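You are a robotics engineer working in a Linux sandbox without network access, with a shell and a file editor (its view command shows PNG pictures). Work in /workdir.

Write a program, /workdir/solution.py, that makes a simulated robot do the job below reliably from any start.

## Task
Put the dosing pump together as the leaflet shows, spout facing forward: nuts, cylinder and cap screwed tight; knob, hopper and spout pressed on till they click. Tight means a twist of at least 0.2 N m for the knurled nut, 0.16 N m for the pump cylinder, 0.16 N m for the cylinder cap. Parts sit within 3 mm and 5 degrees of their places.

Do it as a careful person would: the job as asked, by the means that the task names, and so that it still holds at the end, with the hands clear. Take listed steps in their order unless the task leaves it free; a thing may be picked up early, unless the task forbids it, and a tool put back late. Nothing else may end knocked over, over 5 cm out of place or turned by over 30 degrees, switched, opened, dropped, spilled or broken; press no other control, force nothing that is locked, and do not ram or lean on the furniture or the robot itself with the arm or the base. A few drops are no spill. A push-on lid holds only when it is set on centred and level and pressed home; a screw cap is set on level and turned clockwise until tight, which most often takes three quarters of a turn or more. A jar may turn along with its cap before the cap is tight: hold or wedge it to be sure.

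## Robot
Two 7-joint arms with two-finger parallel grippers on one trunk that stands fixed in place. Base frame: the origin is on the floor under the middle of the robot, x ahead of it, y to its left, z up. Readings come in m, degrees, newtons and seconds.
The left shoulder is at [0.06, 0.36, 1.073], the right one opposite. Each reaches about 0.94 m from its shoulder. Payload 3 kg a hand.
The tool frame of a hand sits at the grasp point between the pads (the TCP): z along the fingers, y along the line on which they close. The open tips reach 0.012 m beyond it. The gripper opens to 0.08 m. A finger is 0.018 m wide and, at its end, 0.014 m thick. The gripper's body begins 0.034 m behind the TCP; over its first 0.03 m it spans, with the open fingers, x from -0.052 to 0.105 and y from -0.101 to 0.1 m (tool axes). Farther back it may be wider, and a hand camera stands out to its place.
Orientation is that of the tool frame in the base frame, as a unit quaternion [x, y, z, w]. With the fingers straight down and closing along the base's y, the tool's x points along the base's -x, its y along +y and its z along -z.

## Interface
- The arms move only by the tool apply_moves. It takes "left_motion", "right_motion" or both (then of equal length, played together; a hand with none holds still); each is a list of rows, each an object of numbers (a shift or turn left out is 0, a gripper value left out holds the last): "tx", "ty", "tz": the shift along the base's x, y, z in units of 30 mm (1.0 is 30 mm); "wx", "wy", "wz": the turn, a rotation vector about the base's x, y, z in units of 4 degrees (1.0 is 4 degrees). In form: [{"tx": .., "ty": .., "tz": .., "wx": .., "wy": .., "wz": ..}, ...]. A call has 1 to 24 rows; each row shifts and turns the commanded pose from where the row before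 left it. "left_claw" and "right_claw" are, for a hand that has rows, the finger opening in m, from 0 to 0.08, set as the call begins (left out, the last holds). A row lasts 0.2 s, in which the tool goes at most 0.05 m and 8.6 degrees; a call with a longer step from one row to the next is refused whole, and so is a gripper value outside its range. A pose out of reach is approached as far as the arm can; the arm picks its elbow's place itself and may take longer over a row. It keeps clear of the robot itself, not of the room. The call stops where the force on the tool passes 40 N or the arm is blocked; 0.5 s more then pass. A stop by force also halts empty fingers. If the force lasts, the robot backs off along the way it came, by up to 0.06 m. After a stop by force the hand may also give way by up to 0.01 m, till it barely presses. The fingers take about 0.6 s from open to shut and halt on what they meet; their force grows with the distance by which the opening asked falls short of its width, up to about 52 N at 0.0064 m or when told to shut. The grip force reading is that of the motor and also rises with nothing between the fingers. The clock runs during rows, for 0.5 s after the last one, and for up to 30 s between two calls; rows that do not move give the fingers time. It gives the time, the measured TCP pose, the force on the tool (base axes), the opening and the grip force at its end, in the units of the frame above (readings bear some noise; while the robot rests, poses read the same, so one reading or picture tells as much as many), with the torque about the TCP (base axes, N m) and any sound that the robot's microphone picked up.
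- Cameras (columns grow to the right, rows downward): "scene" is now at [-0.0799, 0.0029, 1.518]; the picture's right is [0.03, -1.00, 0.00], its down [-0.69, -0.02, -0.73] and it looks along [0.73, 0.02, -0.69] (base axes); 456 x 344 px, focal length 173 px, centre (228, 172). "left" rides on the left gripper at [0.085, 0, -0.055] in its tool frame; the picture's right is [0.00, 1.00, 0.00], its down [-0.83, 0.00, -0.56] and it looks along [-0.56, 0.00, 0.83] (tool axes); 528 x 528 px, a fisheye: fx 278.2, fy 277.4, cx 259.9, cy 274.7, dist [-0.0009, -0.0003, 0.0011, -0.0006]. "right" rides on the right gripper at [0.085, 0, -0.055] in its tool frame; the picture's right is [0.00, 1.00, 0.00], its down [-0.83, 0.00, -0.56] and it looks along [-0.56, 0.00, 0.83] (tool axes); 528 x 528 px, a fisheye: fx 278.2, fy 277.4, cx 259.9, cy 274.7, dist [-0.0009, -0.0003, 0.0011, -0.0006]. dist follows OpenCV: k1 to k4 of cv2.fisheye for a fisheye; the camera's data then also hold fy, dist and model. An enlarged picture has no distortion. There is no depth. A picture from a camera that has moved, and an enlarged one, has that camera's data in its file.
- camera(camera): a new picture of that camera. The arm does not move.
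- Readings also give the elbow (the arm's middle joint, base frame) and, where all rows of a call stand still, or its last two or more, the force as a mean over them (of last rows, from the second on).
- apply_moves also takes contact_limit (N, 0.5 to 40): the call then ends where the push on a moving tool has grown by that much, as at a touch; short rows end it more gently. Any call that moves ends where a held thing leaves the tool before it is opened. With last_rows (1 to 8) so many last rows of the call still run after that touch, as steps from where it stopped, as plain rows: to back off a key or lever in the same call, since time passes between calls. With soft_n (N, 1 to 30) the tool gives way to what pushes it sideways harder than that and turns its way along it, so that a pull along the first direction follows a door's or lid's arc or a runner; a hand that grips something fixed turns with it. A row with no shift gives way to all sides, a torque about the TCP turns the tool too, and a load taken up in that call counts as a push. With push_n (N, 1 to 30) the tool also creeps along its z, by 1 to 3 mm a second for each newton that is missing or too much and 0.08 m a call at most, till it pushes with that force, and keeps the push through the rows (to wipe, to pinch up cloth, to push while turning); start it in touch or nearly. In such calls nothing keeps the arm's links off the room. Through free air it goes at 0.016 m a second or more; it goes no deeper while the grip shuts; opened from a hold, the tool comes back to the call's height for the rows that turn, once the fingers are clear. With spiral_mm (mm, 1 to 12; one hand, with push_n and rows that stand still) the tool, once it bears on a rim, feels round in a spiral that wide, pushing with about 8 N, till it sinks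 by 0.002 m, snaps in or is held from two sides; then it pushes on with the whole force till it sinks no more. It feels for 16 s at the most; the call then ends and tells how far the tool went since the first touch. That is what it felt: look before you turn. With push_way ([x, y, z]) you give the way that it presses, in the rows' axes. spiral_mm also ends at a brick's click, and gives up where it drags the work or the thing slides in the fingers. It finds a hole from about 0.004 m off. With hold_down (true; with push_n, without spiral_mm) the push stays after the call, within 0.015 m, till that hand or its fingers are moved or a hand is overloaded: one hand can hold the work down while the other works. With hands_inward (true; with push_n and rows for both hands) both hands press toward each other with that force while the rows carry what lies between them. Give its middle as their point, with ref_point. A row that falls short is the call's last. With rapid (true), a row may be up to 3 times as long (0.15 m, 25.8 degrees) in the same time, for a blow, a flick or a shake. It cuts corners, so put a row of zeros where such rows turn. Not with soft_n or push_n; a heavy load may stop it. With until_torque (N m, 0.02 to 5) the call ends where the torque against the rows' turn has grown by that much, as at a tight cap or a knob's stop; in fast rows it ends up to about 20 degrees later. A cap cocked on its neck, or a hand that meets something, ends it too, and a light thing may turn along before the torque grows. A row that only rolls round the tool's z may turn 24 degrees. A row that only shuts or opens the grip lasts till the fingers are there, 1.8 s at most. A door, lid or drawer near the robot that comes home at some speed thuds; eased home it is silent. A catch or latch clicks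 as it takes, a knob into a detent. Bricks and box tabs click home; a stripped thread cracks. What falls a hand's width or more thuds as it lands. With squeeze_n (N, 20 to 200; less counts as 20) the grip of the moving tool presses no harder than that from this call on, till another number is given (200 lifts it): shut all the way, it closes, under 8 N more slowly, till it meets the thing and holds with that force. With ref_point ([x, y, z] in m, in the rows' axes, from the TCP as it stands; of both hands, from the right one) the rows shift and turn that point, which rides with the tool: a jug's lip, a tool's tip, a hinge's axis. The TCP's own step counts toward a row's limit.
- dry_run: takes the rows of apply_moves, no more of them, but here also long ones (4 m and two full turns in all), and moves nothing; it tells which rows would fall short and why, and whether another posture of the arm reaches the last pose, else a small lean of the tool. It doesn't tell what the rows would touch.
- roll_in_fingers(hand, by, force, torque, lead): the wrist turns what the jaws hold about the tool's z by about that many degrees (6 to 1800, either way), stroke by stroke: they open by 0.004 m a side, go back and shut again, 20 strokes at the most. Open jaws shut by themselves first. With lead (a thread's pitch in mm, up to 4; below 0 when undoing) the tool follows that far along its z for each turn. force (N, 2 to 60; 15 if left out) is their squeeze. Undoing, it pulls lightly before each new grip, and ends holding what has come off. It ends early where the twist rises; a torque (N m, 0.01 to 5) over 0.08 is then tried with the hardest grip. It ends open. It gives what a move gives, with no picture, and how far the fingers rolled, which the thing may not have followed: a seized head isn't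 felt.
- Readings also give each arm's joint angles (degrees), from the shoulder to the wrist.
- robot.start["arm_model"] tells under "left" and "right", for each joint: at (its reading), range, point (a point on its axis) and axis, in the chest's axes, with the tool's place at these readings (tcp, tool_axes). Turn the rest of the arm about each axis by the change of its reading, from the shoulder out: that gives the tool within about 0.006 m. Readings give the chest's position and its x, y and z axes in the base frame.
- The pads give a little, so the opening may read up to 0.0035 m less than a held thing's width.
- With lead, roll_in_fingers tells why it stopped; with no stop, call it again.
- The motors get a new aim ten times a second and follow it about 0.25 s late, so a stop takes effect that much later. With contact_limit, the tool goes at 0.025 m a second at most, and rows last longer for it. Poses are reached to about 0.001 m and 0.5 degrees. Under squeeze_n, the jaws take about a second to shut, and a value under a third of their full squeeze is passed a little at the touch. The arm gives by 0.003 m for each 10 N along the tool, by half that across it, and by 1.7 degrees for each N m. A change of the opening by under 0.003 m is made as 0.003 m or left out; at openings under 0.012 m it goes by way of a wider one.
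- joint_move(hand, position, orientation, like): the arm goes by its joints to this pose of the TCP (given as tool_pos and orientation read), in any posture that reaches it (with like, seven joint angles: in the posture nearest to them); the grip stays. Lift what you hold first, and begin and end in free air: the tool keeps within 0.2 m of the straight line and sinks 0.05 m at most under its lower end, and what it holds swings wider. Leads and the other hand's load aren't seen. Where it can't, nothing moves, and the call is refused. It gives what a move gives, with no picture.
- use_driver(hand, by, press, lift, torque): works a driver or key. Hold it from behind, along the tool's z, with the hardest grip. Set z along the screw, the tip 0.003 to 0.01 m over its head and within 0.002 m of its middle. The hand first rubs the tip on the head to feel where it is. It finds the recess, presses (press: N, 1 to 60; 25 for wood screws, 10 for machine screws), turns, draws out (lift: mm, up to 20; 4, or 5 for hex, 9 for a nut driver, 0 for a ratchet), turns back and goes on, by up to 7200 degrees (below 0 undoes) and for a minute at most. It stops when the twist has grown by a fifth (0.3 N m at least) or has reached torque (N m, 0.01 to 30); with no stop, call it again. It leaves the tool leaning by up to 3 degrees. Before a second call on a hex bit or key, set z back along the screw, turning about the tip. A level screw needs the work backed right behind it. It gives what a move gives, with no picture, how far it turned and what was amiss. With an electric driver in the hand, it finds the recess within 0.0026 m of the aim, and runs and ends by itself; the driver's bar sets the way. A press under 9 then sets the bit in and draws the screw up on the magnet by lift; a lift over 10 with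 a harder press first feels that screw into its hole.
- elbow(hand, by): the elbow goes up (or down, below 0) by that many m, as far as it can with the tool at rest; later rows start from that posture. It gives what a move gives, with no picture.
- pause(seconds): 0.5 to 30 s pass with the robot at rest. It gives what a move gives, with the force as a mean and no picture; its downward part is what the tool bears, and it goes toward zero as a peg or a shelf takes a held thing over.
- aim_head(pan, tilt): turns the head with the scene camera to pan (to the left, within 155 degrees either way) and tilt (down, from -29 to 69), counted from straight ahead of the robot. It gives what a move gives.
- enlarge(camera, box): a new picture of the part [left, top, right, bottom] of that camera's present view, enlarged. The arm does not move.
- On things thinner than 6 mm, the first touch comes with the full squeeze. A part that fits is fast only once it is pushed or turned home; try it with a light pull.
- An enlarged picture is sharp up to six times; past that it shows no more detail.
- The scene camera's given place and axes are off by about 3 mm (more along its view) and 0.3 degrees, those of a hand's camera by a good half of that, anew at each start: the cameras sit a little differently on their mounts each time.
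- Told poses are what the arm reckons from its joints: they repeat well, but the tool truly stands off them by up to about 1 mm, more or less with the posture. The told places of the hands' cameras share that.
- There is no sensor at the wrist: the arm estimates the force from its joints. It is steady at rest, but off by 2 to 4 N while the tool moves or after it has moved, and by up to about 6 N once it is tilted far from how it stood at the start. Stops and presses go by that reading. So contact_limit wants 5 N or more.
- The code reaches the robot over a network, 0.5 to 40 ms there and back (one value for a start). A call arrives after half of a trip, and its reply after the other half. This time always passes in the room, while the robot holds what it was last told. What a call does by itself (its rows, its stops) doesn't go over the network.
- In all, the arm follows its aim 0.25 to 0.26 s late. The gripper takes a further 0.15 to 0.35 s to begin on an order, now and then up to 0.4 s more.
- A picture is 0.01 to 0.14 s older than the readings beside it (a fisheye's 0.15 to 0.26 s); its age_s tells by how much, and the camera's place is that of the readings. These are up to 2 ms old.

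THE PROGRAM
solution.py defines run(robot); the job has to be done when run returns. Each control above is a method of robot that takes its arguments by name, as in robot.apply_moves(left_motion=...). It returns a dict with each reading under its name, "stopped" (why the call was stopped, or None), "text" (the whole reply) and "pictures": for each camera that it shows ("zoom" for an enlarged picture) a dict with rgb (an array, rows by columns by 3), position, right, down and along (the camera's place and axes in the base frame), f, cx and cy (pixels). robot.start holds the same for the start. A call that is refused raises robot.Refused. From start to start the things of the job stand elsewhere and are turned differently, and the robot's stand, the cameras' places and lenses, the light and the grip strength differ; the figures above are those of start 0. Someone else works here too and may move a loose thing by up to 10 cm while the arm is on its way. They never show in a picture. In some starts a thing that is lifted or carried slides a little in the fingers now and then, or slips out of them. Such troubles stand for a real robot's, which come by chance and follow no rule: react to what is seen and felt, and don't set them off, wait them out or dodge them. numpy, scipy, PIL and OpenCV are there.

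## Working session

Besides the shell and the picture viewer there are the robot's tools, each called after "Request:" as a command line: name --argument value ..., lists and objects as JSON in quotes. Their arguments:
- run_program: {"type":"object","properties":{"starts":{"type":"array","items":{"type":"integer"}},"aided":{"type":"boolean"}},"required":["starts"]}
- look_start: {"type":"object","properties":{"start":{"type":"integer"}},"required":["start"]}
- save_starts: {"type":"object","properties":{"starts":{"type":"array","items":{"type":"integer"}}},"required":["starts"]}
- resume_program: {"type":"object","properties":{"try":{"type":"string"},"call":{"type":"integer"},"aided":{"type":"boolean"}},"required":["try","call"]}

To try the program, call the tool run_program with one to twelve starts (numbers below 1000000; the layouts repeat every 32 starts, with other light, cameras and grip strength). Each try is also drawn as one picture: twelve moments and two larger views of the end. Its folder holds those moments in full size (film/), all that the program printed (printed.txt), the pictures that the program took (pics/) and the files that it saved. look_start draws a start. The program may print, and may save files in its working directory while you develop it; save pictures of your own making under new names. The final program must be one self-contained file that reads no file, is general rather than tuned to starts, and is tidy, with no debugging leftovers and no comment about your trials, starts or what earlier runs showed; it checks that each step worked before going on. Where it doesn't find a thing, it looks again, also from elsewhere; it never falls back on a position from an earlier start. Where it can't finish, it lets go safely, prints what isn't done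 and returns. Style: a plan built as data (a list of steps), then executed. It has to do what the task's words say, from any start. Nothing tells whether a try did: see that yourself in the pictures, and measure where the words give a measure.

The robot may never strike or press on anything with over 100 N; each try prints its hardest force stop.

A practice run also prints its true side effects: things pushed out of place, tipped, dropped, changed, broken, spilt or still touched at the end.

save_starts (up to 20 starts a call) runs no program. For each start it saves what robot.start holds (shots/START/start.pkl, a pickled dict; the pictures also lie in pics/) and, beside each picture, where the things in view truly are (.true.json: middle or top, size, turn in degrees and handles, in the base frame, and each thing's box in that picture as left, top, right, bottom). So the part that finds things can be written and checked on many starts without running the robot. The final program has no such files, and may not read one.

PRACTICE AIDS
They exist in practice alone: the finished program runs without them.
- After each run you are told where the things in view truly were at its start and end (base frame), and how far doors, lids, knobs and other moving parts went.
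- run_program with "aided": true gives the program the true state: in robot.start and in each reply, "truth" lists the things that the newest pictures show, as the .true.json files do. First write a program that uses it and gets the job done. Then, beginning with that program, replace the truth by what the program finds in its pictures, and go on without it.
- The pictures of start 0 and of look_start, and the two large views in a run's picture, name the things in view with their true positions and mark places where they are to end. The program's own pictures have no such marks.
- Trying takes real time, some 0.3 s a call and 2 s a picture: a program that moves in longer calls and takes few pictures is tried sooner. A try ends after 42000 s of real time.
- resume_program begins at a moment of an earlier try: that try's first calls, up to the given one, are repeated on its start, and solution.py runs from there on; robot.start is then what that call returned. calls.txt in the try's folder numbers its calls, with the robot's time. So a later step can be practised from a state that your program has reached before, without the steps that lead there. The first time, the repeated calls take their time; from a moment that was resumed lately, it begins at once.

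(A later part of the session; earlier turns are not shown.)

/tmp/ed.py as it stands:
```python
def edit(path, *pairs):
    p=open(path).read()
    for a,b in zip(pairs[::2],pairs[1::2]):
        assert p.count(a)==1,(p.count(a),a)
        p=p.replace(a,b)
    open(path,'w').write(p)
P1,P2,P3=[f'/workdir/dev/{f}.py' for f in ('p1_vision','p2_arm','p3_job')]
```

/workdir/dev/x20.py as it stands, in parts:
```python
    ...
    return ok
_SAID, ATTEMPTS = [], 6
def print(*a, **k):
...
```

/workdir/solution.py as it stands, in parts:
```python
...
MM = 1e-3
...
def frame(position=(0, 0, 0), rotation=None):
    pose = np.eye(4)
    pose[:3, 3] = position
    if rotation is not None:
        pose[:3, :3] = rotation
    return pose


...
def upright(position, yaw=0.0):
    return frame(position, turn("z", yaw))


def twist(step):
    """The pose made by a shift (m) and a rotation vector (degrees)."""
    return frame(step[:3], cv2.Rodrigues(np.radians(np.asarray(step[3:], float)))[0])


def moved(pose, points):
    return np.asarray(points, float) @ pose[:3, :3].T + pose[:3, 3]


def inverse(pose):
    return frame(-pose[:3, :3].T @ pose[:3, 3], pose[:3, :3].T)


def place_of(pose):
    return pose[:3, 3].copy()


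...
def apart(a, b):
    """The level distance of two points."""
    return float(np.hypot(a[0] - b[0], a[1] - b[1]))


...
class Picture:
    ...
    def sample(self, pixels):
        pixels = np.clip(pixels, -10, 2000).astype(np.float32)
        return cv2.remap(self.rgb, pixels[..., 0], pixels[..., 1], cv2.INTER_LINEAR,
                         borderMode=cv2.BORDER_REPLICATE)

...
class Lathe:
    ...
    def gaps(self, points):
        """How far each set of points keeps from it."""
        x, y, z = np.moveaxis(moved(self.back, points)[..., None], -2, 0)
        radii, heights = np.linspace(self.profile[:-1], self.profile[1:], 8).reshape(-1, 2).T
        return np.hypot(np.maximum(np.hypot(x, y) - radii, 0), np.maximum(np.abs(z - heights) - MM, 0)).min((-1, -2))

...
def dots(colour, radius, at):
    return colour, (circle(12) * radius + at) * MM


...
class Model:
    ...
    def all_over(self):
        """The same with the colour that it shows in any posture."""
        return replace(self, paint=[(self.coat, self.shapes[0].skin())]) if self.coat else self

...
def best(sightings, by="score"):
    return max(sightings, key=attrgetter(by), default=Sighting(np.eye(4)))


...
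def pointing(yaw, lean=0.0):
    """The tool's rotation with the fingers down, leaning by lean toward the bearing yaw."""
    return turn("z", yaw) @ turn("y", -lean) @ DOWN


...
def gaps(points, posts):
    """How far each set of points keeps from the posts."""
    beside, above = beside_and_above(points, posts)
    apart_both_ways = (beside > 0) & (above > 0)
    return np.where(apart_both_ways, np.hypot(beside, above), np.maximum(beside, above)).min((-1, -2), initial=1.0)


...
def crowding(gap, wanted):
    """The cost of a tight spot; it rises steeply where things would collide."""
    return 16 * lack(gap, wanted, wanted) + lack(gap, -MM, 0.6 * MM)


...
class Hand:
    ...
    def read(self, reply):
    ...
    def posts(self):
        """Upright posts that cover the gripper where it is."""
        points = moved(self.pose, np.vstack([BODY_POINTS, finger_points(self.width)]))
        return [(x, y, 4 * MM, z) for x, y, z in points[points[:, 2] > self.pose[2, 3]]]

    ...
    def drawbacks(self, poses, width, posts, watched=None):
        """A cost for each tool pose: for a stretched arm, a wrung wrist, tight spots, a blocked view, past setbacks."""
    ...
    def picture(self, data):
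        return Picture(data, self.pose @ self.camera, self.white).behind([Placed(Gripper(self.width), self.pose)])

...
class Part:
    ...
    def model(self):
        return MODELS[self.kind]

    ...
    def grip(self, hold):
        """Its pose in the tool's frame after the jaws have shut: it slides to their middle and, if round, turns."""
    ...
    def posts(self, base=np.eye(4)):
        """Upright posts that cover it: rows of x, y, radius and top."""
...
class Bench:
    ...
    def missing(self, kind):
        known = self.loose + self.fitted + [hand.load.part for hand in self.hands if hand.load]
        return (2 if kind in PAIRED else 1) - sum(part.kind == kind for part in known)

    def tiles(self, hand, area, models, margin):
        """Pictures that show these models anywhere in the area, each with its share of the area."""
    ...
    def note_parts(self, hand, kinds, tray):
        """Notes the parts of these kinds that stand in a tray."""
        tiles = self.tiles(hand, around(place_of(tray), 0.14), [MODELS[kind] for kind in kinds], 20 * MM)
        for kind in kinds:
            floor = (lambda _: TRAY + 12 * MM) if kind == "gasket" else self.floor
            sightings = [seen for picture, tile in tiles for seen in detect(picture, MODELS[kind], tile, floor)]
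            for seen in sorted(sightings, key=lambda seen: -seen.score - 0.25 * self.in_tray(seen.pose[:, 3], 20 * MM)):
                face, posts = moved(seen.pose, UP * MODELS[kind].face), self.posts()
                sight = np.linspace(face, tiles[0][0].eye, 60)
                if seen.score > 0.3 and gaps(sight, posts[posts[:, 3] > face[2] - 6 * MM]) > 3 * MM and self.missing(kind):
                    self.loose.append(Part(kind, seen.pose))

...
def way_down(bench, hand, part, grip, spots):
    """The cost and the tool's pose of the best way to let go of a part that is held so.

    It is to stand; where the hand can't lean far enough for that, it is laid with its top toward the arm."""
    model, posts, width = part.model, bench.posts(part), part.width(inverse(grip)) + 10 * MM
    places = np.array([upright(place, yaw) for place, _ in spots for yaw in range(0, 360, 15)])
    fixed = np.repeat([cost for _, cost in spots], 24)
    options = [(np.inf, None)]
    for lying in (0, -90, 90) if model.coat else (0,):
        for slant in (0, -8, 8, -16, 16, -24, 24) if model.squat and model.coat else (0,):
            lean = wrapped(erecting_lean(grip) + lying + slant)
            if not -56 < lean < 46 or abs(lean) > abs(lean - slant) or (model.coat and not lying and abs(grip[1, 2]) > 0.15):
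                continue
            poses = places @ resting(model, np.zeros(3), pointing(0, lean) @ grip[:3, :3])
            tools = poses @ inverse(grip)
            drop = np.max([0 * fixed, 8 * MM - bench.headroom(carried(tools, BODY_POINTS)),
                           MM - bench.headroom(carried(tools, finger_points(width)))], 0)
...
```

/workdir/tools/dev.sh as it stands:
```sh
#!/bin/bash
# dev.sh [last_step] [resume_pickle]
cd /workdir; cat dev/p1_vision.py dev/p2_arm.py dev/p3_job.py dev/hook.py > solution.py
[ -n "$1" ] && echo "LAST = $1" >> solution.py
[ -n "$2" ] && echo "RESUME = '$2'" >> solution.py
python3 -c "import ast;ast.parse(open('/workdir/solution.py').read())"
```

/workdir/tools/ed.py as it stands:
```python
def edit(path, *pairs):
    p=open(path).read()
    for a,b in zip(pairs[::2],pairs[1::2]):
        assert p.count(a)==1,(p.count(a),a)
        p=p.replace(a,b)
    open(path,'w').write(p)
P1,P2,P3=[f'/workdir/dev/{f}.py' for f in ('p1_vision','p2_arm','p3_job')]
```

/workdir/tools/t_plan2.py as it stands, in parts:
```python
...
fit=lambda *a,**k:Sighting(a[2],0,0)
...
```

```bash
cd /workdir && awk 'length>120{print FILENAME":"FNR": "$0}' dev/p1_vision.py dev/p2_arm.py dev/p3_job.py | sed 's/^dev\/\(p.\)[a-z_]*.py/\1/'
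```

```text
p1:378:         return moved(pose, [(a, b, c) for a in (-x, x) for b in (-max(y, self.nozzle + margin / 2), y) for c in (0, self.height)])
p1:403:     return Model([Lathe(profile), *marks], paint, face * MM, height, radius, 0.0, 360 if nozzle else 0, coat, nozzle * MM)
p1:424:     "nut": turned("brass", [(0, 8), (4.3, 8), (4.3, 1.2), (5.5, 0), (8.9, 0), (9, 5), (12.3, 5), (13.7, 6.5), (13.7, 16.5),
p1:426:     "cylinder": turned("grey or slate", [(0, 0), (11.8, 0), (11.8, 10), (17, 10), (16.8, 75.8), (14.4, 76), (12.9, 74.5),
p1:430:     "piston": turned("grey or slate", [(0, 0), (11.5, 0), (12.5, 1), (12.5, 16), (5, 16), (4.8, 91.8), (3.5, 92), (3.5, 99),
p1:433:     "cap": turned("black or slate", [(0, 13), (5.6, 13), (5.6, 11.3), (7.5, 9), (17.3, 9), (17.3, 1.8), (19, 0), (20.8, 0),
p1:439:     "hopper": turned("green", [(0, 0), (8, 0), (8, 10), (11, 10), (11, 34), (28, 60), (28, 92), (26, 92), (26, 61), (0, 35)],
p1:449:     "rod": Placed(Lathe([(0, 0), (4.8, 0), (4.8, 19.8), (3.5, 20), (3.5, 27), (2.5, 28), (0, 28)]), frame(-28 * MM * UP)),
p1:560:     clarity = np.maximum(contrast - np.linalg.norm(picture.sample(pixels + along) - picture.sample(pixels - along), axis=-1)[0] / 2, 0)
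p1:595:         spots = [picture.project(moved(pose, points)) for picture, pose, (points, _) in zip(pictures, seen_in(trial), outlines)]
p1:648:     half = int(max(np.abs(np.vstack([spots, *marks])[:, :2] - middle).max(initial=0) for spots, _, marks in stencils) / cell) + 4
p1:660:         np.add.at(kernel, tuple((np.round((spots[:, :2] - middle) / cell).astype(int) + half).T), weights / max(len(spots), 1))
p1:686:     """The sighting, turned about its axis by so many degrees at most till its nozzle lies on a streak of the picture."""
p1:701:     return best((fit([picture], model, pose, (MM, MM, 0.03 * MM, 0.02, 0.02, 1.5), 0) for pose in poses[-6:]), "evidence")
p1:748:         postures = [resting(model, place, turn("ZYZ", (yaw, tilt, roll))) for yaw in yaws for roll in ((9, 171) if model.nozzle else (0,))]
p1:750:         for pose in guesses(picture, model.all_over(), area, height, postures, partial(cast_stencil, picture, height), 2, model.height / 80):
p1:783:     return fit(pictures, model.all_over(), pose, [4 * MM, 4 * MM, rise] + [tilt] * 3, 4 * MM, frame(middle_of(model, pose)))
p2:184:                 + 0.7 * crowding(gaps(carried(poses, finger_points(width)), posts), 5 * MM) + crowding(elbow_room, 15 * MM))
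p2:240:                 change = upright(pivot + 0.3 * offset, np.degrees(offset[0] / apart(pivot, start[:, 3]))) @ frame(-pivot)
p2:288:             self.aim = frame(place_of(goal) - 0.7 * shift, Rotation.from_rotvec(-0.7 * rotation, True).as_matrix() @ goal[:3, :3])
p3:97:             held = frame(rotation=Rotation.align_vectors([held[:3, 2] * (1, 0, 1)], [held[:3, 2]])[0].as_matrix()) @ held
p3:142:             return [np.array([back @ frame(moved(self.pose, UP * waist * MM), pointing(bearing + flip + side * skew, lean))
p3:144:                     for waist in grip.waists for flip in (0, 180) for lean in range(-40, 31, 10) for skew in (0, 15, 30, 45)]
p3:250:         return self.use(min(self.hands, key=lambda hand: apart(hand.shoulder, spot) + bool(hand.load) - 0.1 * (hand is self.busy)))
p3:313:                 if seen.score > 0.3 and gaps(sight, posts[posts[:, 3] > face[2] - 6 * MM]) > 3 * MM and self.missing(kind):
p3:337:                     sightings = [seen for seen in sightings if apart(*map(partial(middle_of, model), (seen.pose, pose))) > 15 * MM]
p3:406:             seen = best((fit([picture], model.all_over(), tool @ twist((slid * MM, 0, 0, 0, swung, 0)) @ inverse(tool) @ before,
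p3:547:         cost += sum(3 * crowding(shape.gaps(gripper), 5 * MM) for shape in part.model.shapes if isinstance(shape, Lathe))
p3:604:     room = cell * cv2.distanceTransform(np.pad(free, 1).astype(np.uint8), cv2.DIST_L2, 5)[1:-1, 1:-1] - part.model.breadth
p3:606:             + lack(-np.abs(spots - flat(hand.shoulder)), -0.68, 35 * MM) + ~in_tray * lack(xs - bench.front, 0.1, 0.02)[:, None])
p3:626:             if not -56 < lean < 46 or abs(lean) > abs(lean - slant) or (model.coat and not lying and abs(grip[1, 2]) > 0.15):
p3:643:                 cost += lack(-np.abs(wrapped(yaws - yaw_of(bench.stand), model.period)), -60, 20 if model.length else 100)
p3:812:         costs = np.array([np.max([hand.drawbacks(frame(share * shift) @ poses, 0.04, posts) for share in (0, 0.5, 1)], 0)
p3:854:     hand, index = best_of(bench, poses, width, bench.posts(part), moved(bench.stand @ part.pose, UP * part.model.height))
p3:971:                 placing = hand.drawbacks(places, (grip.width + 10) * MM, posts, place_of(bench.site(self.u, self.entry)))
p3:1089:         part = next((part for part in bench.fitted if part.kind == self.kind and abs(part.pose[0, 3] - self.u * MM) < MM), None)
```

```bash
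cd /workdir && cat > tools/wrap.py <<'EOF'
# wrap(path, {line: text before which to break}); aligns with the innermost open bracket, and checks the AST
import ast,io,tokenize
def wrap(path,cuts):
    src=open(path).read(); before=ast.dump(ast.parse(src))
    for line,text in sorted(cuts.items(),reverse=True):
        L=src.split('\n'); l=L[line-1]; at=l.rindex(text); stack=[]
        for t in tokenize.generate_tokens(io.StringIO(src).readline):
            if t.start>=(line,at): break
            if t.type==tokenize.OP and t.string in '([{': stack.append(t.end[1])
            if t.type==tokenize.OP and t.string in ')]}': stack.pop()
        L[line-1:line]=[l[:at].rstrip(),' '*stack[-1]+l[at:]]; src='\n'.join(L)
    assert ast.dump(ast.parse(src))==before; open(path,'w').write(src)
EOF
python3 - <<'EOF'
exec(open('/workdir/tools/ed.py').read()); exec(open('/workdir/tools/wrap.py').read())
wrap(P1,{378:'for c in (0, self',403:'360 if nozzle',439:'(26, 61)',449:'frame(-28',595:'for picture, pose',648:'for spots, _',660:'weights / max',748:'for yaw in yaws',750:'partial(cast',783:'frame(middle_of'})
wrap(P2,{184:'+ crowding(elbow',288:'Rotation.from_rotvec'})
wrap(P3,{142:'pointing(bearing',144:'for lean in',250:'key=lambda',337:'if apart(',547:'for shape in',606:'+ ~in_tray',643:'20 if model',854:'moved(bench',971:'place_of(bench',1089:'if part.kind'})
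edit(P1,
'''(12.3, 5), (13.7, 6.5), (13.7, 16.5),
                            (12.3, 18), (4.3, 18), (4.3, 9), (0, 9)], [dots(''','''(12.3, 5), (13.7, 6.5),
                            (13.7, 16.5), (12.3, 18), (4.3, 18), (4.3, 9), (0, 9)],
                  [dots(''',
'''(14.4, 76), (12.9, 74.5),
                                         (12.9, 14)''','''(14.4, 76),
                                         (12.9, 74.5), (12.9, 14)''',
'''(3.5, 92), (3.5, 99),
                                       (2.5, 100)''','''(3.5, 92),
                                       (3.5, 99), (2.5, 100)''',
'''(19, 0), (20.8, 0),
                                     (20.7, 15.9)''','''(19, 0),
                                     (20.8, 0), (20.7, 15.9)''',
'''    clarity = np.maximum(contrast - np.linalg.norm(picture.sample(pixels + along) - picture.sample(pixels - along), axis=-1)[0] / 2, 0)
''','''    unevenness = np.linalg.norm(picture.sample(pixels + along) - picture.sample(pixels - along), axis=-1)[0]
    clarity = np.maximum(contrast - unevenness / 2, 0)
''',
'The sighting, turned about its axis by so many degrees at most till its nozzle lies on a streak of the picture.','The sighting, turned by so many degrees at most till its nozzle lies on a streak of the picture.',
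'''    return best((fit([picture], model, pose, (MM, MM, 0.03 * MM, 0.02, 0.02, 1.5), 0) for pose in poses[-6:]), "evidence")
''','''    spread = (MM, MM, 0.03 * MM, 0.02, 0.02, 1.5)
    return best((fit([picture], model, pose, spread, 0) for pose in poses[-6:]), "evidence")
''')
edit(P2,
'''                change = upright(pivot + 0.3 * offset, np.degrees(offset[0] / apart(pivot, start[:, 3]))) @ frame(-pivot)
''','''                swing = np.degrees(offset[0] / apart(pivot, start[:, 3]))
                change = upright(pivot + 0.3 * offset, swing) @ frame(-pivot)
''')
edit(P3,
'''            held = frame(rotation=Rotation.align_vectors([held[:3, 2] * (1, 0, 1)], [held[:3, 2]])[0].as_matrix()) @ held
''','''            axis = held[:3, 2]
            held = frame(rotation=Rotation.align_vectors([axis * (1, 0, 1)], [axis])[0].as_matrix()) @ held
''',
'''                sight = np.linspace(face, tiles[0][0].eye, 60)
                if seen.score > 0.3 and gaps(sight, posts[posts[:, 3] > face[2] - 6 * MM]) > 3 * MM and self.missing(kind):
''','''                clear = gaps(np.linspace(face, tiles[0][0].eye, 60), posts[posts[:, 3] > face[2] - 6 * MM]) > 3 * MM
                if seen.score > 0.3 and clear and self.missing(kind):
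''',
'''            seen = best((fit([picture], model.all_over(), tool @ twist((slid * MM, 0, 0, 0, swung, 0)) @ inverse(tool) @ before,
                             (4 * MM, MM, 3 * MM, 0.5, 5, 0.5), 3 * MM, tool)
                         for slid in (0, -6, 6) for swung in (0, -9, 9)), "merit")
''','''            poses = [tool @ twist((slid * MM, 0, 0, 0, swung, 0)) @ inverse(tool) @ before
                     for slid in (0, -6, 6) for swung in (0, -9, 9)]
            spread = (4 * MM, MM, 3 * MM, 0.5, 5, 0.5)
            seen = best((fit([picture], model.all_over(), pose, spread, 3 * MM, tool) for pose in poses), "merit")
''',
'''    room = cell * cv2.distanceTransform(np.pad(free, 1).astype(np.uint8), cv2.DIST_L2, 5)[1:-1, 1:-1] - part.model.breadth
''','''    cells = cv2.distanceTransform(np.pad(free, 1).astype(np.uint8), cv2.DIST_L2, 5)[1:-1, 1:-1]
    room = cell * cells - part.model.breadth
''',
'''    options = [(np.inf, None)]
    for lying in''','''    options, askew = [(np.inf, None)], model.coat and abs(grip[1, 2]) > 0.15
    for lying in''',
'(model.coat and not lying and abs(grip[1, 2]) > 0.15)','(askew and not lying)',
'''        costs = np.array([np.max([hand.drawbacks(frame(share * shift) @ poses, 0.04, posts) for share in (0, 0.5, 1)], 0)
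''','''        stages = [frame(share * shift) @ poses for share in (0, 0.5, 1)]
        costs = np.array([np.max([hand.drawbacks(stage, 0.04, posts) for stage in stages], 0)
''')
EOF
python3 tools/lint.py 120; timeout 500 python3 tools/t_plan2.py 5 2>&1 | tail -5 | cut -c1-300
cat > /tmp/cfg.py <<'EOF'
CHANCE = dict(block=.15, seat=.2, ball=.45, gasket=.35, cover=.2, nut=.2, cylinder=.3, piston=.3, cap=.3, knob=.3, hopper=.3, spout=.3); LOOKS = 20; SCREW_NUTS = False; SKIP = ()
EOF
tools/dev.sh; cat /tmp/cfg.py dev/x20.py >> solution.py; sed -i 's/^_SAID, ATTEMPTS = \[\], 6/_SAID, ATTEMPTS = [], 10/' solution.py; for i in 1 2 3; do cp $(ls dev/p${i}_{vision,arm,job}.py 2>/dev/null) bak/p${i}_048.py; done
```

```text
unused local edges eye
unused local edges eye
dev/p1_vision.py 822 long: 0 []
dev/p2_arm.py 336 long: 0 []
dev/p3_job.py 1170 long: 0 []
5 t608 cpu15 n1 (0.687, 0.011, 148) reach20(pist) roll32(nut) ground23(bloc) arm101(cap) gap-1(spou)
```

Request:
run_program --starts '[60,61,62,63,64,65,66,67]' --aided true

```text
start 60: the program ran to its end; ended at 1287 s after 624 calls; force stops 0; side effects: none; picture: runs/048_start60/film.png
truly, at the start (base frame, m): pump stand middle [0.825, 0.131, 0.78], turned -51.0 degrees; valve block middle [0.822, 0.567, 0.76], turned -14.0 degrees; pump gasket middle [0.803, 0.488, 0.758], turned -14.0 degrees; valve cover middle [0.783, 0.41, 0.755], turned -14.0 degrees; valve seat middle [0.726, -0.094, 0.757], turned -91.0 degrees; valve ball middle [0.66, -0.093, 0.753], turned -91.0 degrees; valve seat middle [0.725, -0.17, 0.757], turned -91.0 degrees; valve ball middle [0.659, -0.169, 0.753], turned -91.0 degrees; pump piston middle [0.857, -0.172, 0.795], turned -91.0 degrees; knurled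 nut middle [0.658, -0.245, 0.754], turned -91.0 degrees; knurled nut middle [0.724, -0.246, 0.754], turned -91.0 degrees; pump cylinder middle [0.858, -0.096, 0.783], turned -91.0 degrees; cylinder cap middle [0.792, -0.095, 0.753], turned -91.0 degrees; piston knob middle [0.791, -0.171, 0.756], turned -91.0 degrees; pump hopper middle [0.856, -0.248, 0.791], turned -91.0 degrees; pump spout middle [0.785, -0.262, 0.767], turned -1.0 degrees
truly, at the end (base frame, m): pump stand middle [0.684, 0.095, 0.78], turned -56.0 degrees; valve block middle [0.683, 0.096, 0.769], turned -56.0 degrees; pump gasket middle [0.684, 0.095, 0.785], turned -56.0 degrees; valve cover middle [0.683, 0.096, 0.797], turned -56.0 degrees; valve seat middle [0.652, 0.141, 0.778], turned 89.0 degrees; valve ball middle [0.653, 0.14, 0.78], turned -77.0 degrees; valve seat middle [0.714, 0.05, 0.778], turned -107.0 degrees; valve ball middle [0.715, 0.05, 0.78], turned -49.0 degrees; pump piston middle [0.683, 0.096, 0.862], turned -77.0 degrees; knurled nut middle [0.632, 0.173, 0.824], turned -57.0 degrees; knurled nut middle [0.735, 0.018, 0.824], turned -73.0 degrees; pump cylinder middle [0.683, 0.096, 0.835], turned -73.0 degrees; cylinder cap middle [0.683, 0.096, 0.872], turned -75.0 degrees; piston knob middle [0.683, 0.096, 0.915], turned -72.0 degrees; pump hopper middle [0.939, -0.182, 0.761], turned 125.0 degrees; pump spout middle [0.697, 0.039, 0.819], turned -58.0 degrees
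seat ok 108s F|the seat can't be made out in the fingers|the seat can't be made out in the fingers
seat ok 146s the seat is not where it was|F
ball ok 48s F
gasket ok 64s F
nut ok 56s stopped in row 3 (right hand): the held thin
cap ok 99s F
hopper FAILED 313s F|the fingers met something on the way to the |the fingers met something on the way to the |the fingers met something on the way to the |the fingers met something on the way to the |the fingers met something on the way to the |the fingers met something on the way to the |the fingers met something on the way to the |the fingers met something on the way to the |the fingers met something on the way to the 
spout ok 95s the spout is not where it was

start 61: the program ran to its end; ended at 1100 s after 566 calls; force stops 2, the hardest at 43 N; side effects: none; picture: runs/048_start61/film.png
truly, at the start (base frame, m): pump stand middle [0.71, -0.008, 0.78], turned -43.0 degrees; valve block middle [0.726, 0.39, 0.76], turned 3.0 degrees; pump gasket middle [0.73, 0.309, 0.758], turned 3.0 degrees; valve cover middle [0.734, 0.229, 0.755], turned 3.0 degrees; valve seat middle [0.723, -0.222, 0.757], turned -102.0 degrees; valve ball middle [0.659, -0.208, 0.753], turned -102.0 degrees; valve seat middle [0.707, -0.296, 0.757], turned -102.0 degrees; valve ball middle [0.643, -0.282, 0.753], turned -102.0 degrees; pump piston middle [0.837, -0.323, 0.795], turned -102.0 degrees; knurled nut middle [0.627, -0.357, 0.754], turned -102.0 degrees; knurled nut middle [0.692, -0.37, 0.754], turned -102.0 degrees; pump cylinder middle [0.852, -0.249, 0.783], turned -102.0 degrees; cylinder cap middle [0.788, -0.235, 0.753], turned -102.0 degrees; piston knob middle [0.772, -0.31, 0.756], turned -102.0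 degrees; pump hopper middle [0.821, -0.398, 0.791], turned -102.0 degrees; pump spout middle [0.748, -0.398, 0.767], turned -12.0 degrees
truly, at the end (base frame, m): pump stand middle [0.71, -0.008, 0.78], turned -43.0 degrees; valve block middle [0.71, -0.007, 0.769], turned -43.0 degrees; pump gasket middle [0.71, -0.007, 0.785], turned -43.0 degrees; valve cover middle [0.71, -0.007, 0.797], turned -43.0 degrees; valve seat middle [0.751, -0.045, 0.778], turned -85.0 degrees; valve ball middle [0.751, -0.045, 0.78], turned -90.0 degrees; valve seat middle [0.67, 0.03, 0.778], turned -87.0 degrees; valve ball middle [0.671, 0.03, 0.78], turned -74.0 degrees; pump piston middle [0.711, -0.007, 0.862], turned 47.0 degrees; knurled nut middle [0.642, 0.056, 0.824], turned -70.0 degrees; knurled nut middle [0.778, -0.071, 0.824], turned -84.0 degrees; pump cylinder middle [0.71, -0.007, 0.835], turned -85.0 degrees; cylinder cap middle [0.71, -0.007, 0.872], turned -85.0 degrees; piston knob middle [0.711, -0.007, 0.915], turned -85.0 degrees; pump hopper middle [0.67, 0.03, 0.843], turned -172.0 degrees; pump spout middle [0.737, -0.06, 0.819], turned -41.0 degrees
block ok 63s F
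seat ok 80s F
ball ok 61s F
nut ok 66s F
piston ok 283s F|the piston is not where it was
spout ok 170s F

start 62: the program ran to its end; ended at 975 s after 475 calls; force stops 0; side effects: none; picture: runs/048_start62/film.png
truly, at the start (base frame, m): pump stand middle [0.805, 0.15, 0.78], turned 18.0 degrees; valve block middle [0.816, 0.472, 0.76], turned 3.0 degrees; pump gasket middle [0.82, 0.391, 0.758], turned 3.0 degrees; valve cover middle [0.825, 0.31, 0.755], turned 3.0 degrees; valve seat middle [0.746, -0.086, 0.757], turned -87.0 degrees; valve ball middle [0.68, -0.09, 0.753], turned -87.0 degrees; valve seat middle [0.75, -0.162, 0.757], turned -87.0 degrees; valve ball middle [0.684, -0.166, 0.753], turned -87.0 degrees; pump piston middle [0.882, -0.155, 0.795], turned -87.0 degrees; knurled nut middle [0.688, -0.242, 0.754], turned -87.0 degrees; knurled nut middle [0.754, -0.238, 0.754], turned -87.0 degrees; pump cylinder middle [0.877, -0.079, 0.783], turned -87.0 degrees; cylinder cap middle [0.812, -0.083, 0.753], turned -87.0 degrees; piston knob middle [0.816, -0.159, 0.756], turned -87.0 degrees; pump hopper middle [0.886, -0.231, 0.791], turned -87.0 degrees; pump spout middle [0.816, -0.25, 0.767], turned 3.0 degrees
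truly, at the end (base frame, m): 
block ok 71s F
seat ok 83s F
ball ok 57s F
nut ok 58s stopped in row 4 (right hand): the held thin
nut ok 55s F
cylinder ok 89s the cylinder is not where it was
cap FAILED 275s F|no hand gets at the cap|no hand gets at the cap|no hand gets at the cap|no hand gets at the cap|no hand gets at the cap|no hand gets at the cap|no hand gets at the cap|no hand gets at the cap|no hand gets at the cap

start 63: the program ran to its end; ended at 732 s after 424 calls; force stops 1, the hardest at 42 N; side effects: none; picture: runs/048_start63/film.png
truly, at the start (base frame, m): pump stand middle [0.739, 0.093, 0.78], turned -151.0 degrees; valve block middle [0.822, 0.494, 0.76], turned -9.0 degrees; pump gasket middle [0.809, 0.414, 0.758], turned -9.0 degrees; valve cover middle [0.796, 0.334, 0.755], turned -9.0 degrees; valve seat middle [0.767, -0.114, 0.757], turned -100.0 degrees; valve ball middle [0.702, -0.103, 0.753], turned -100.0 degrees; valve seat middle [0.754, -0.189, 0.757], turned -100.0 degrees; valve ball middle [0.689, -0.178, 0.753], turned -100.0 degrees; pump piston middle [0.884, -0.211, 0.795], turned -100.0 degrees; knurled nut middle [0.677, -0.253, 0.754], turned -100.0 degrees; knurled nut middle [0.742, -0.264, 0.754], turned -100.0 degrees; pump cylinder middle [0.897, -0.136, 0.783], turned -100.0 degrees; cylinder cap middle [0.832, -0.125, 0.753], turned -100.0 degrees; piston knob middle [0.819, -0.2, 0.756], turned -100.0 degrees; pump hopper middle [0.872, -0.286, 0.791], turned -100.0 degrees; pump spout middle [0.799, -0.289, 0.767], turned -10.0 degrees
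truly, at the end (base frame, m): pump stand middle [0.637, 0.071, 0.78], turned -87.0 degrees; valve block middle [0.636, 0.071, 0.769], turned -87.0 degrees; pump gasket middle [0.637, 0.071, 0.785], turned -88.0 degrees; valve cover middle [0.637, 0.071, 0.797], turned -88.0 degrees; valve seat middle [0.639, 0.016, 0.778], turned -84.0 degrees; valve ball middle [0.639, 0.016, 0.78], turned -82.0 degrees; valve seat middle [0.634, 0.126, 0.778], turned -68.0 degrees; valve ball middle [0.634, 0.126, 0.78], turned -82.0 degrees; pump piston middle [0.637, 0.07, 0.862], turned -66.0 degrees; knurled nut middle [0.633, 0.164, 0.824], turned -68.0 degrees; knurled nut middle [0.641, -0.022, 0.824], turned -78.0 degrees; pump cylinder middle [0.637, 0.071, 0.835], turned -82.0 degrees; cylinder cap middle [0.637, 0.071, 0.872], turned -82.0 degrees; piston knob middle [0.637, 0.07, 0.915], turned -86.0 degrees; pump hopper middle [0.634, 0.126, 0.843], turned -128.0 degrees; pump spout middle [0.619, 0.015, 0.819], turned -88.0 degrees
cover ok 65s F
cylinder ok 98s F
knob ok 73s F

start 64: the program ran to its end; ended at 1014 s after 532 calls; force stops 1, the hardest at 40 N; side effects: none; picture: runs/048_start64/film.png
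truly, at the start (base frame, m): pump stand middle [0.694, 0.069, 0.78], turned 60.0 degrees; valve block middle [0.712, 0.46, 0.76], turned 16.0 degrees; pump gasket middle [0.734, 0.382, 0.758], turned 16.0 degrees; valve cover middle [0.757, 0.304, 0.755], turned 16.0 degrees; valve seat middle [0.71, -0.203, 0.757], turned -82.0 degrees; valve ball middle [0.645, -0.212, 0.753], turned -82.0 degrees; valve seat middle [0.72, -0.279, 0.757], turned -82.0 degrees; valve ball middle [0.655, -0.287, 0.753], turned -82.0 degrees; pump piston middle [0.851, -0.261, 0.795], turned -82.0 degrees; knurled nut middle [0.665, -0.363, 0.754], turned -82.0 degrees; knurled nut middle [0.73, -0.354, 0.754], turned -82.0 degrees; pump cylinder middle [0.841, -0.186, 0.783], turned -82.0 degrees; cylinder cap middle [0.775, -0.194, 0.753], turned -82.0 degrees; piston knob middle [0.786, -0.27, 0.756], turned -82.0 degrees; pump hopper middle [0.861, -0.336, 0.791], turned -82.0 degrees; pump spout middle [0.793, -0.36, 0.767], turned 8.0 degrees
truly, at the end (base frame, m): pump stand middle [0.644, 0.0, 0.78], turned 60.0 degrees; valve block middle [0.643, -0.001, 0.769], turned 60.0 degrees; pump gasket middle [0.644, 0.0, 0.785], turned -120.0 degrees; valve cover middle [0.644, 0.0, 0.797], turned 60.0 degrees; valve seat middle [0.671, 0.047, 0.778], turned -66.0 degrees; valve ball middle [0.616, -0.048, 0.78], turned -65.0 degrees; valve seat middle [0.617, -0.048, 0.778], turned -143.0 degrees; valve ball middle [0.671, 0.047, 0.78], turned -52.0 degrees; pump piston middle [0.645, 0.0, 0.862], turned -50.0 degrees; knurled nut middle [0.691, 0.08, 0.824], turned -46.0 degrees; knurled nut middle [0.598, -0.081, 0.824], turned -53.0 degrees; pump cylinder middle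 [0.644, 0.0, 0.835], turned -65.0 degrees; cylinder cap middle [0.644, 0.0, 0.872], turned -66.0 degrees; piston knob middle [0.645, 0.0, 0.915], turned -50.0 degrees; pump hopper middle [0.617, -0.048, 0.843], turned -44.0 degrees; pump spout middle [0.689, 0.038, 0.819], turned 61.0 degrees
block ok 132s F|the fingers met something on the way to the 
seat ok 166s F
gasket ok 104s the gasket is not where it was
nut ok 57s F
nut ok 55s F
hopper ok 68s F

start 65: the program ran to its end; ended at 798 s after 351 calls; force stops 0; side effects: none; picture: runs/048_start65/film.png
truly, at the start (base frame, m): pump stand middle [0.776, 0.034, 0.78], turned 71.0 degrees; valve block middle [0.809, 0.417, 0.76], turned -13.0 degrees; pump gasket middle [0.792, 0.338, 0.758], turned -13.0 degrees; valve cover middle [0.774, 0.259, 0.755], turned -13.0 degrees; valve seat middle [0.772, -0.203, 0.757], turned -92.0 degrees; valve ball middle [0.706, -0.201, 0.753], turned -92.0 degrees; valve seat middle [0.77, -0.279, 0.757], turned -92.0 degrees; valve ball middle [0.704, -0.277, 0.753], turned -92.0 degrees; pump piston middle [0.902, -0.284, 0.795], turned -92.0 degrees; knurled nut middle [0.701, -0.353, 0.754], turned -92.0 degrees; knurled nut middle [0.767, -0.355, 0.754], turned -92.0 degrees; pump cylinder middle [0.904, -0.208, 0.783], turned -92.0 degrees; cylinder cap middle [0.838, -0.205, 0.753], turned -92.0 degrees; piston knob middle [0.836, -0.281, 0.756], turned -92.0 degrees; pump hopper middle [0.899, -0.36, 0.791], turned -92.0 degrees; pump spout middle [0.828, -0.372, 0.767], turned -2.0 degrees
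truly, at the end (base frame, m): pump stand middle [0.697, 0.034, 0.78], turned 108.0 degrees; valve block middle [0.697, 0.034, 0.769], turned -72.0 degrees; pump gasket middle [0.696, 0.033, 0.785], turned -72.0 degrees; valve cover middle [0.697, 0.033, 0.797], turned 108.0 degrees; valve seat middle [0.714, -0.018, 0.778], turned -155.0 degrees; valve ball middle [0.714, -0.019, 0.78], turned -74.0 degrees; valve seat middle [0.68, 0.086, 0.778], turned -59.0 degrees; valve ball middle [0.681, 0.085, 0.78], turned -58.0 degrees; pump piston middle [0.884, 0.0, 0.749], turned -145.0 degrees; knurled nut middle [0.726, -0.054, 0.824], turned -73.0 degrees; knurled nut middle [0.668, 0.122, 0.824], turned -56.0 degrees; pump cylinder middle [0.697, 0.033, 0.835], turned -72.0 degrees; cylinder cap middle [0.838, -0.205, 0.753], turned -92.0 degrees; piston knob middle [0.836, -0.281, 0.756], turned -92.0 degrees; pump hopper middle [0.899, -0.36, 0.791], turned -92.0 degrees; pump spout middle [0.828, -0.372, 0.767], turned -2.0 degrees
seat ok 140s F
cover ok 68s F
piston FAILED 286s F|no hand gets at the piston|no hand gets at the piston|no hand gets at the piston|no hand gets at the piston|no hand gets at the piston|no hand gets at the piston|no hand gets at the piston|no hand gets at the piston|no hand gets at the piston

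start 66: the program ran to its end; ended at 763 s after 428 calls; force stops 0; side effects: none; picture: runs/048_start66/film.png
truly, at the start (base frame, m): pump stand middle [0.73, 0.05, 0.78], turned -163.0 degrees; valve block middle [0.697, 0.456, 0.76], turned 24.0 degrees; pump gasket middle [0.73, 0.383, 0.758], turned 24.0 degrees; valve cover middle [0.763, 0.309, 0.755], turned 24.0 degrees; valve seat middle [0.72, -0.207, 0.757], turned -90.0 degrees; valve ball middle [0.654, -0.207, 0.753], turned -90.0 degrees; valve seat middle [0.72, -0.283, 0.757], turned -90.0 degrees; valve ball middle [0.654, -0.283, 0.753], turned -90.0 degrees; pump piston middle [0.852, -0.283, 0.795], turned -90.0 degrees; knurled nut middle [0.654, -0.359, 0.754], turned -90.0 degrees; knurled nut middle [0.72, -0.359, 0.754], turned -90.0 degrees; pump cylinder middle [0.852, -0.207, 0.783], turned -90.0 degrees; cylinder cap middle [0.786, -0.207, 0.753], turned -90.0 degrees; piston knob middle [0.786, -0.283, 0.756], turned -90.0 degrees; pump hopper middle [0.852, -0.359, 0.791], turned -90.0 degrees; pump spout middle [0.782, -0.374, 0.767], turned 0.0 degrees
truly, at the end (base frame, m): pump stand middle [0.659, -0.023, 0.78], turned -144.0 degrees; valve block middle [0.659, -0.023, 0.769], turned 36.0 degrees; pump gasket middle [0.66, -0.022, 0.785], turned 36.0 degrees; valve cover middle [0.66, -0.022, 0.797], turned -144.0 degrees; valve seat middle [0.704, 0.01, 0.778], turned -69.0 degrees; valve ball middle [0.704, 0.01, 0.78], turned -77.0 degrees; valve seat middle [0.615, -0.055, 0.778], turned -71.0 degrees; valve ball middle [0.615, -0.055, 0.78], turned -69.0 degrees; pump piston middle [0.66, -0.022, 0.862], turned -70.0 degrees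; knurled nut middle [0.584, -0.077, 0.824], turned -69.0 degrees; knurled nut middle [0.734, 0.032, 0.824], turned -53.0 degrees; pump cylinder middle [0.66, -0.022, 0.835], turned -70.0 degrees; cylinder cap middle [0.66, -0.022, 0.872], turned -91.0 degrees; piston knob middle [0.66, -0.022, 0.915], turned -69.0 degrees; pump hopper middle [0.704, 0.01, 0.843], turned -73.0 degrees; pump spout middle [0.602, -0.038, 0.819], turned -142.0 degrees
ball ok 44s F
cap ok 145s F
hopper ok 140s F

start 67: the program ran to its end; ended at 1275 s after 645 calls; force stops 0; side effects: none; picture: runs/048_start67/film.png
truly, at the start (base frame, m): pump stand middle [0.728, 0.112, 0.78], turned 15.0 degrees; valve block middle [0.765, 0.485, 0.76], turned -8.0 degrees; pump gasket middle [0.754, 0.404, 0.758], turned -8.0 degrees; valve cover middle [0.743, 0.324, 0.755], turned -8.0 degrees; valve seat middle [0.715, -0.125, 0.757], turned -86.0 degrees; valve ball middle [0.649, -0.13, 0.753], turned -86.0 degrees; valve seat middle [0.72, -0.201, 0.757], turned -86.0 degrees; valve ball middle [0.654, -0.206, 0.753], turned -86.0 degrees; pump piston middle [0.852, -0.192, 0.795], turned -86.0 degrees; knurled nut middle [0.659, -0.282, 0.754], turned -86.0 degrees; knurled nut middle [0.725, -0.277, 0.754], turned -86.0 degrees; pump cylinder middle [0.846, -0.116, 0.783], turned -86.0 degrees; cylinder cap middle [0.781, -0.121, 0.753], turned -86.0 degrees; piston knob middle [0.786, -0.197, 0.756], turned -86.0 degrees; pump hopper middle [0.857, -0.268, 0.791], turned -86.0 degrees; pump spout middle [0.787, -0.288, 0.767], turned 4.0 degrees
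truly, at the end (base frame, m): pump stand middle [0.659, 0.063, 0.78], turned -39.0 degrees; valve block middle [0.658, 0.063, 0.769], turned -39.0 degrees; pump gasket middle [0.66, 0.063, 0.785], turned -39.0 degrees; valve cover middle [0.659, 0.063, 0.797], turned -39.0 degrees; valve seat middle [0.702, 0.029, 0.778], turned -81.0 degrees; valve ball middle [0.701, 0.028, 0.78], turned -81.0 degrees; valve seat middle [0.616, 0.098, 0.778], turned -59.0 degrees; valve ball middle [0.616, 0.098, 0.78], turned -91.0 degrees; pump piston middle [0.659, 0.063, 0.862], turned -64.0 degrees; knurled nut middle [0.587, 0.122, 0.824], turned -54.0 degrees; knurled nut middle [0.731, 0.005, 0.824], turned -62.0 degrees; pump cylinder middle [0.659, 0.063, 0.835], turned -76.0 degrees; cylinder cap middle [0.659, 0.063, 0.872], turned -62.0 degrees; piston knob middle [0.659, 0.063, 0.915], turned -65.0 degrees; pump hopper middle [0.616, 0.098, 0.843], turned -90.0 degrees; pump spout middle [0.689, 0.013, 0.819], turned -39.0 degrees
seat ok 55s F
seat ok 40s the seat is not where it was
ball ok 91s F
gasket ok 154s F|the jaws shut to 0 mm instead of 47 mm
nut ok 166s F
nut ok 59s F
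cylinder ok 104s F
cap ok 100s F
hopper ok 72s F
spout ok 211s stopped in row 9 (right hand): the held thin|the spout is not at its place
```

```bash
cd /workdir; ls; ls -d try* runs* 2>/dev/null | tail
```

```text
bak
data
dev
pics
runs
shots
solution.py
start0
tools
runs
```

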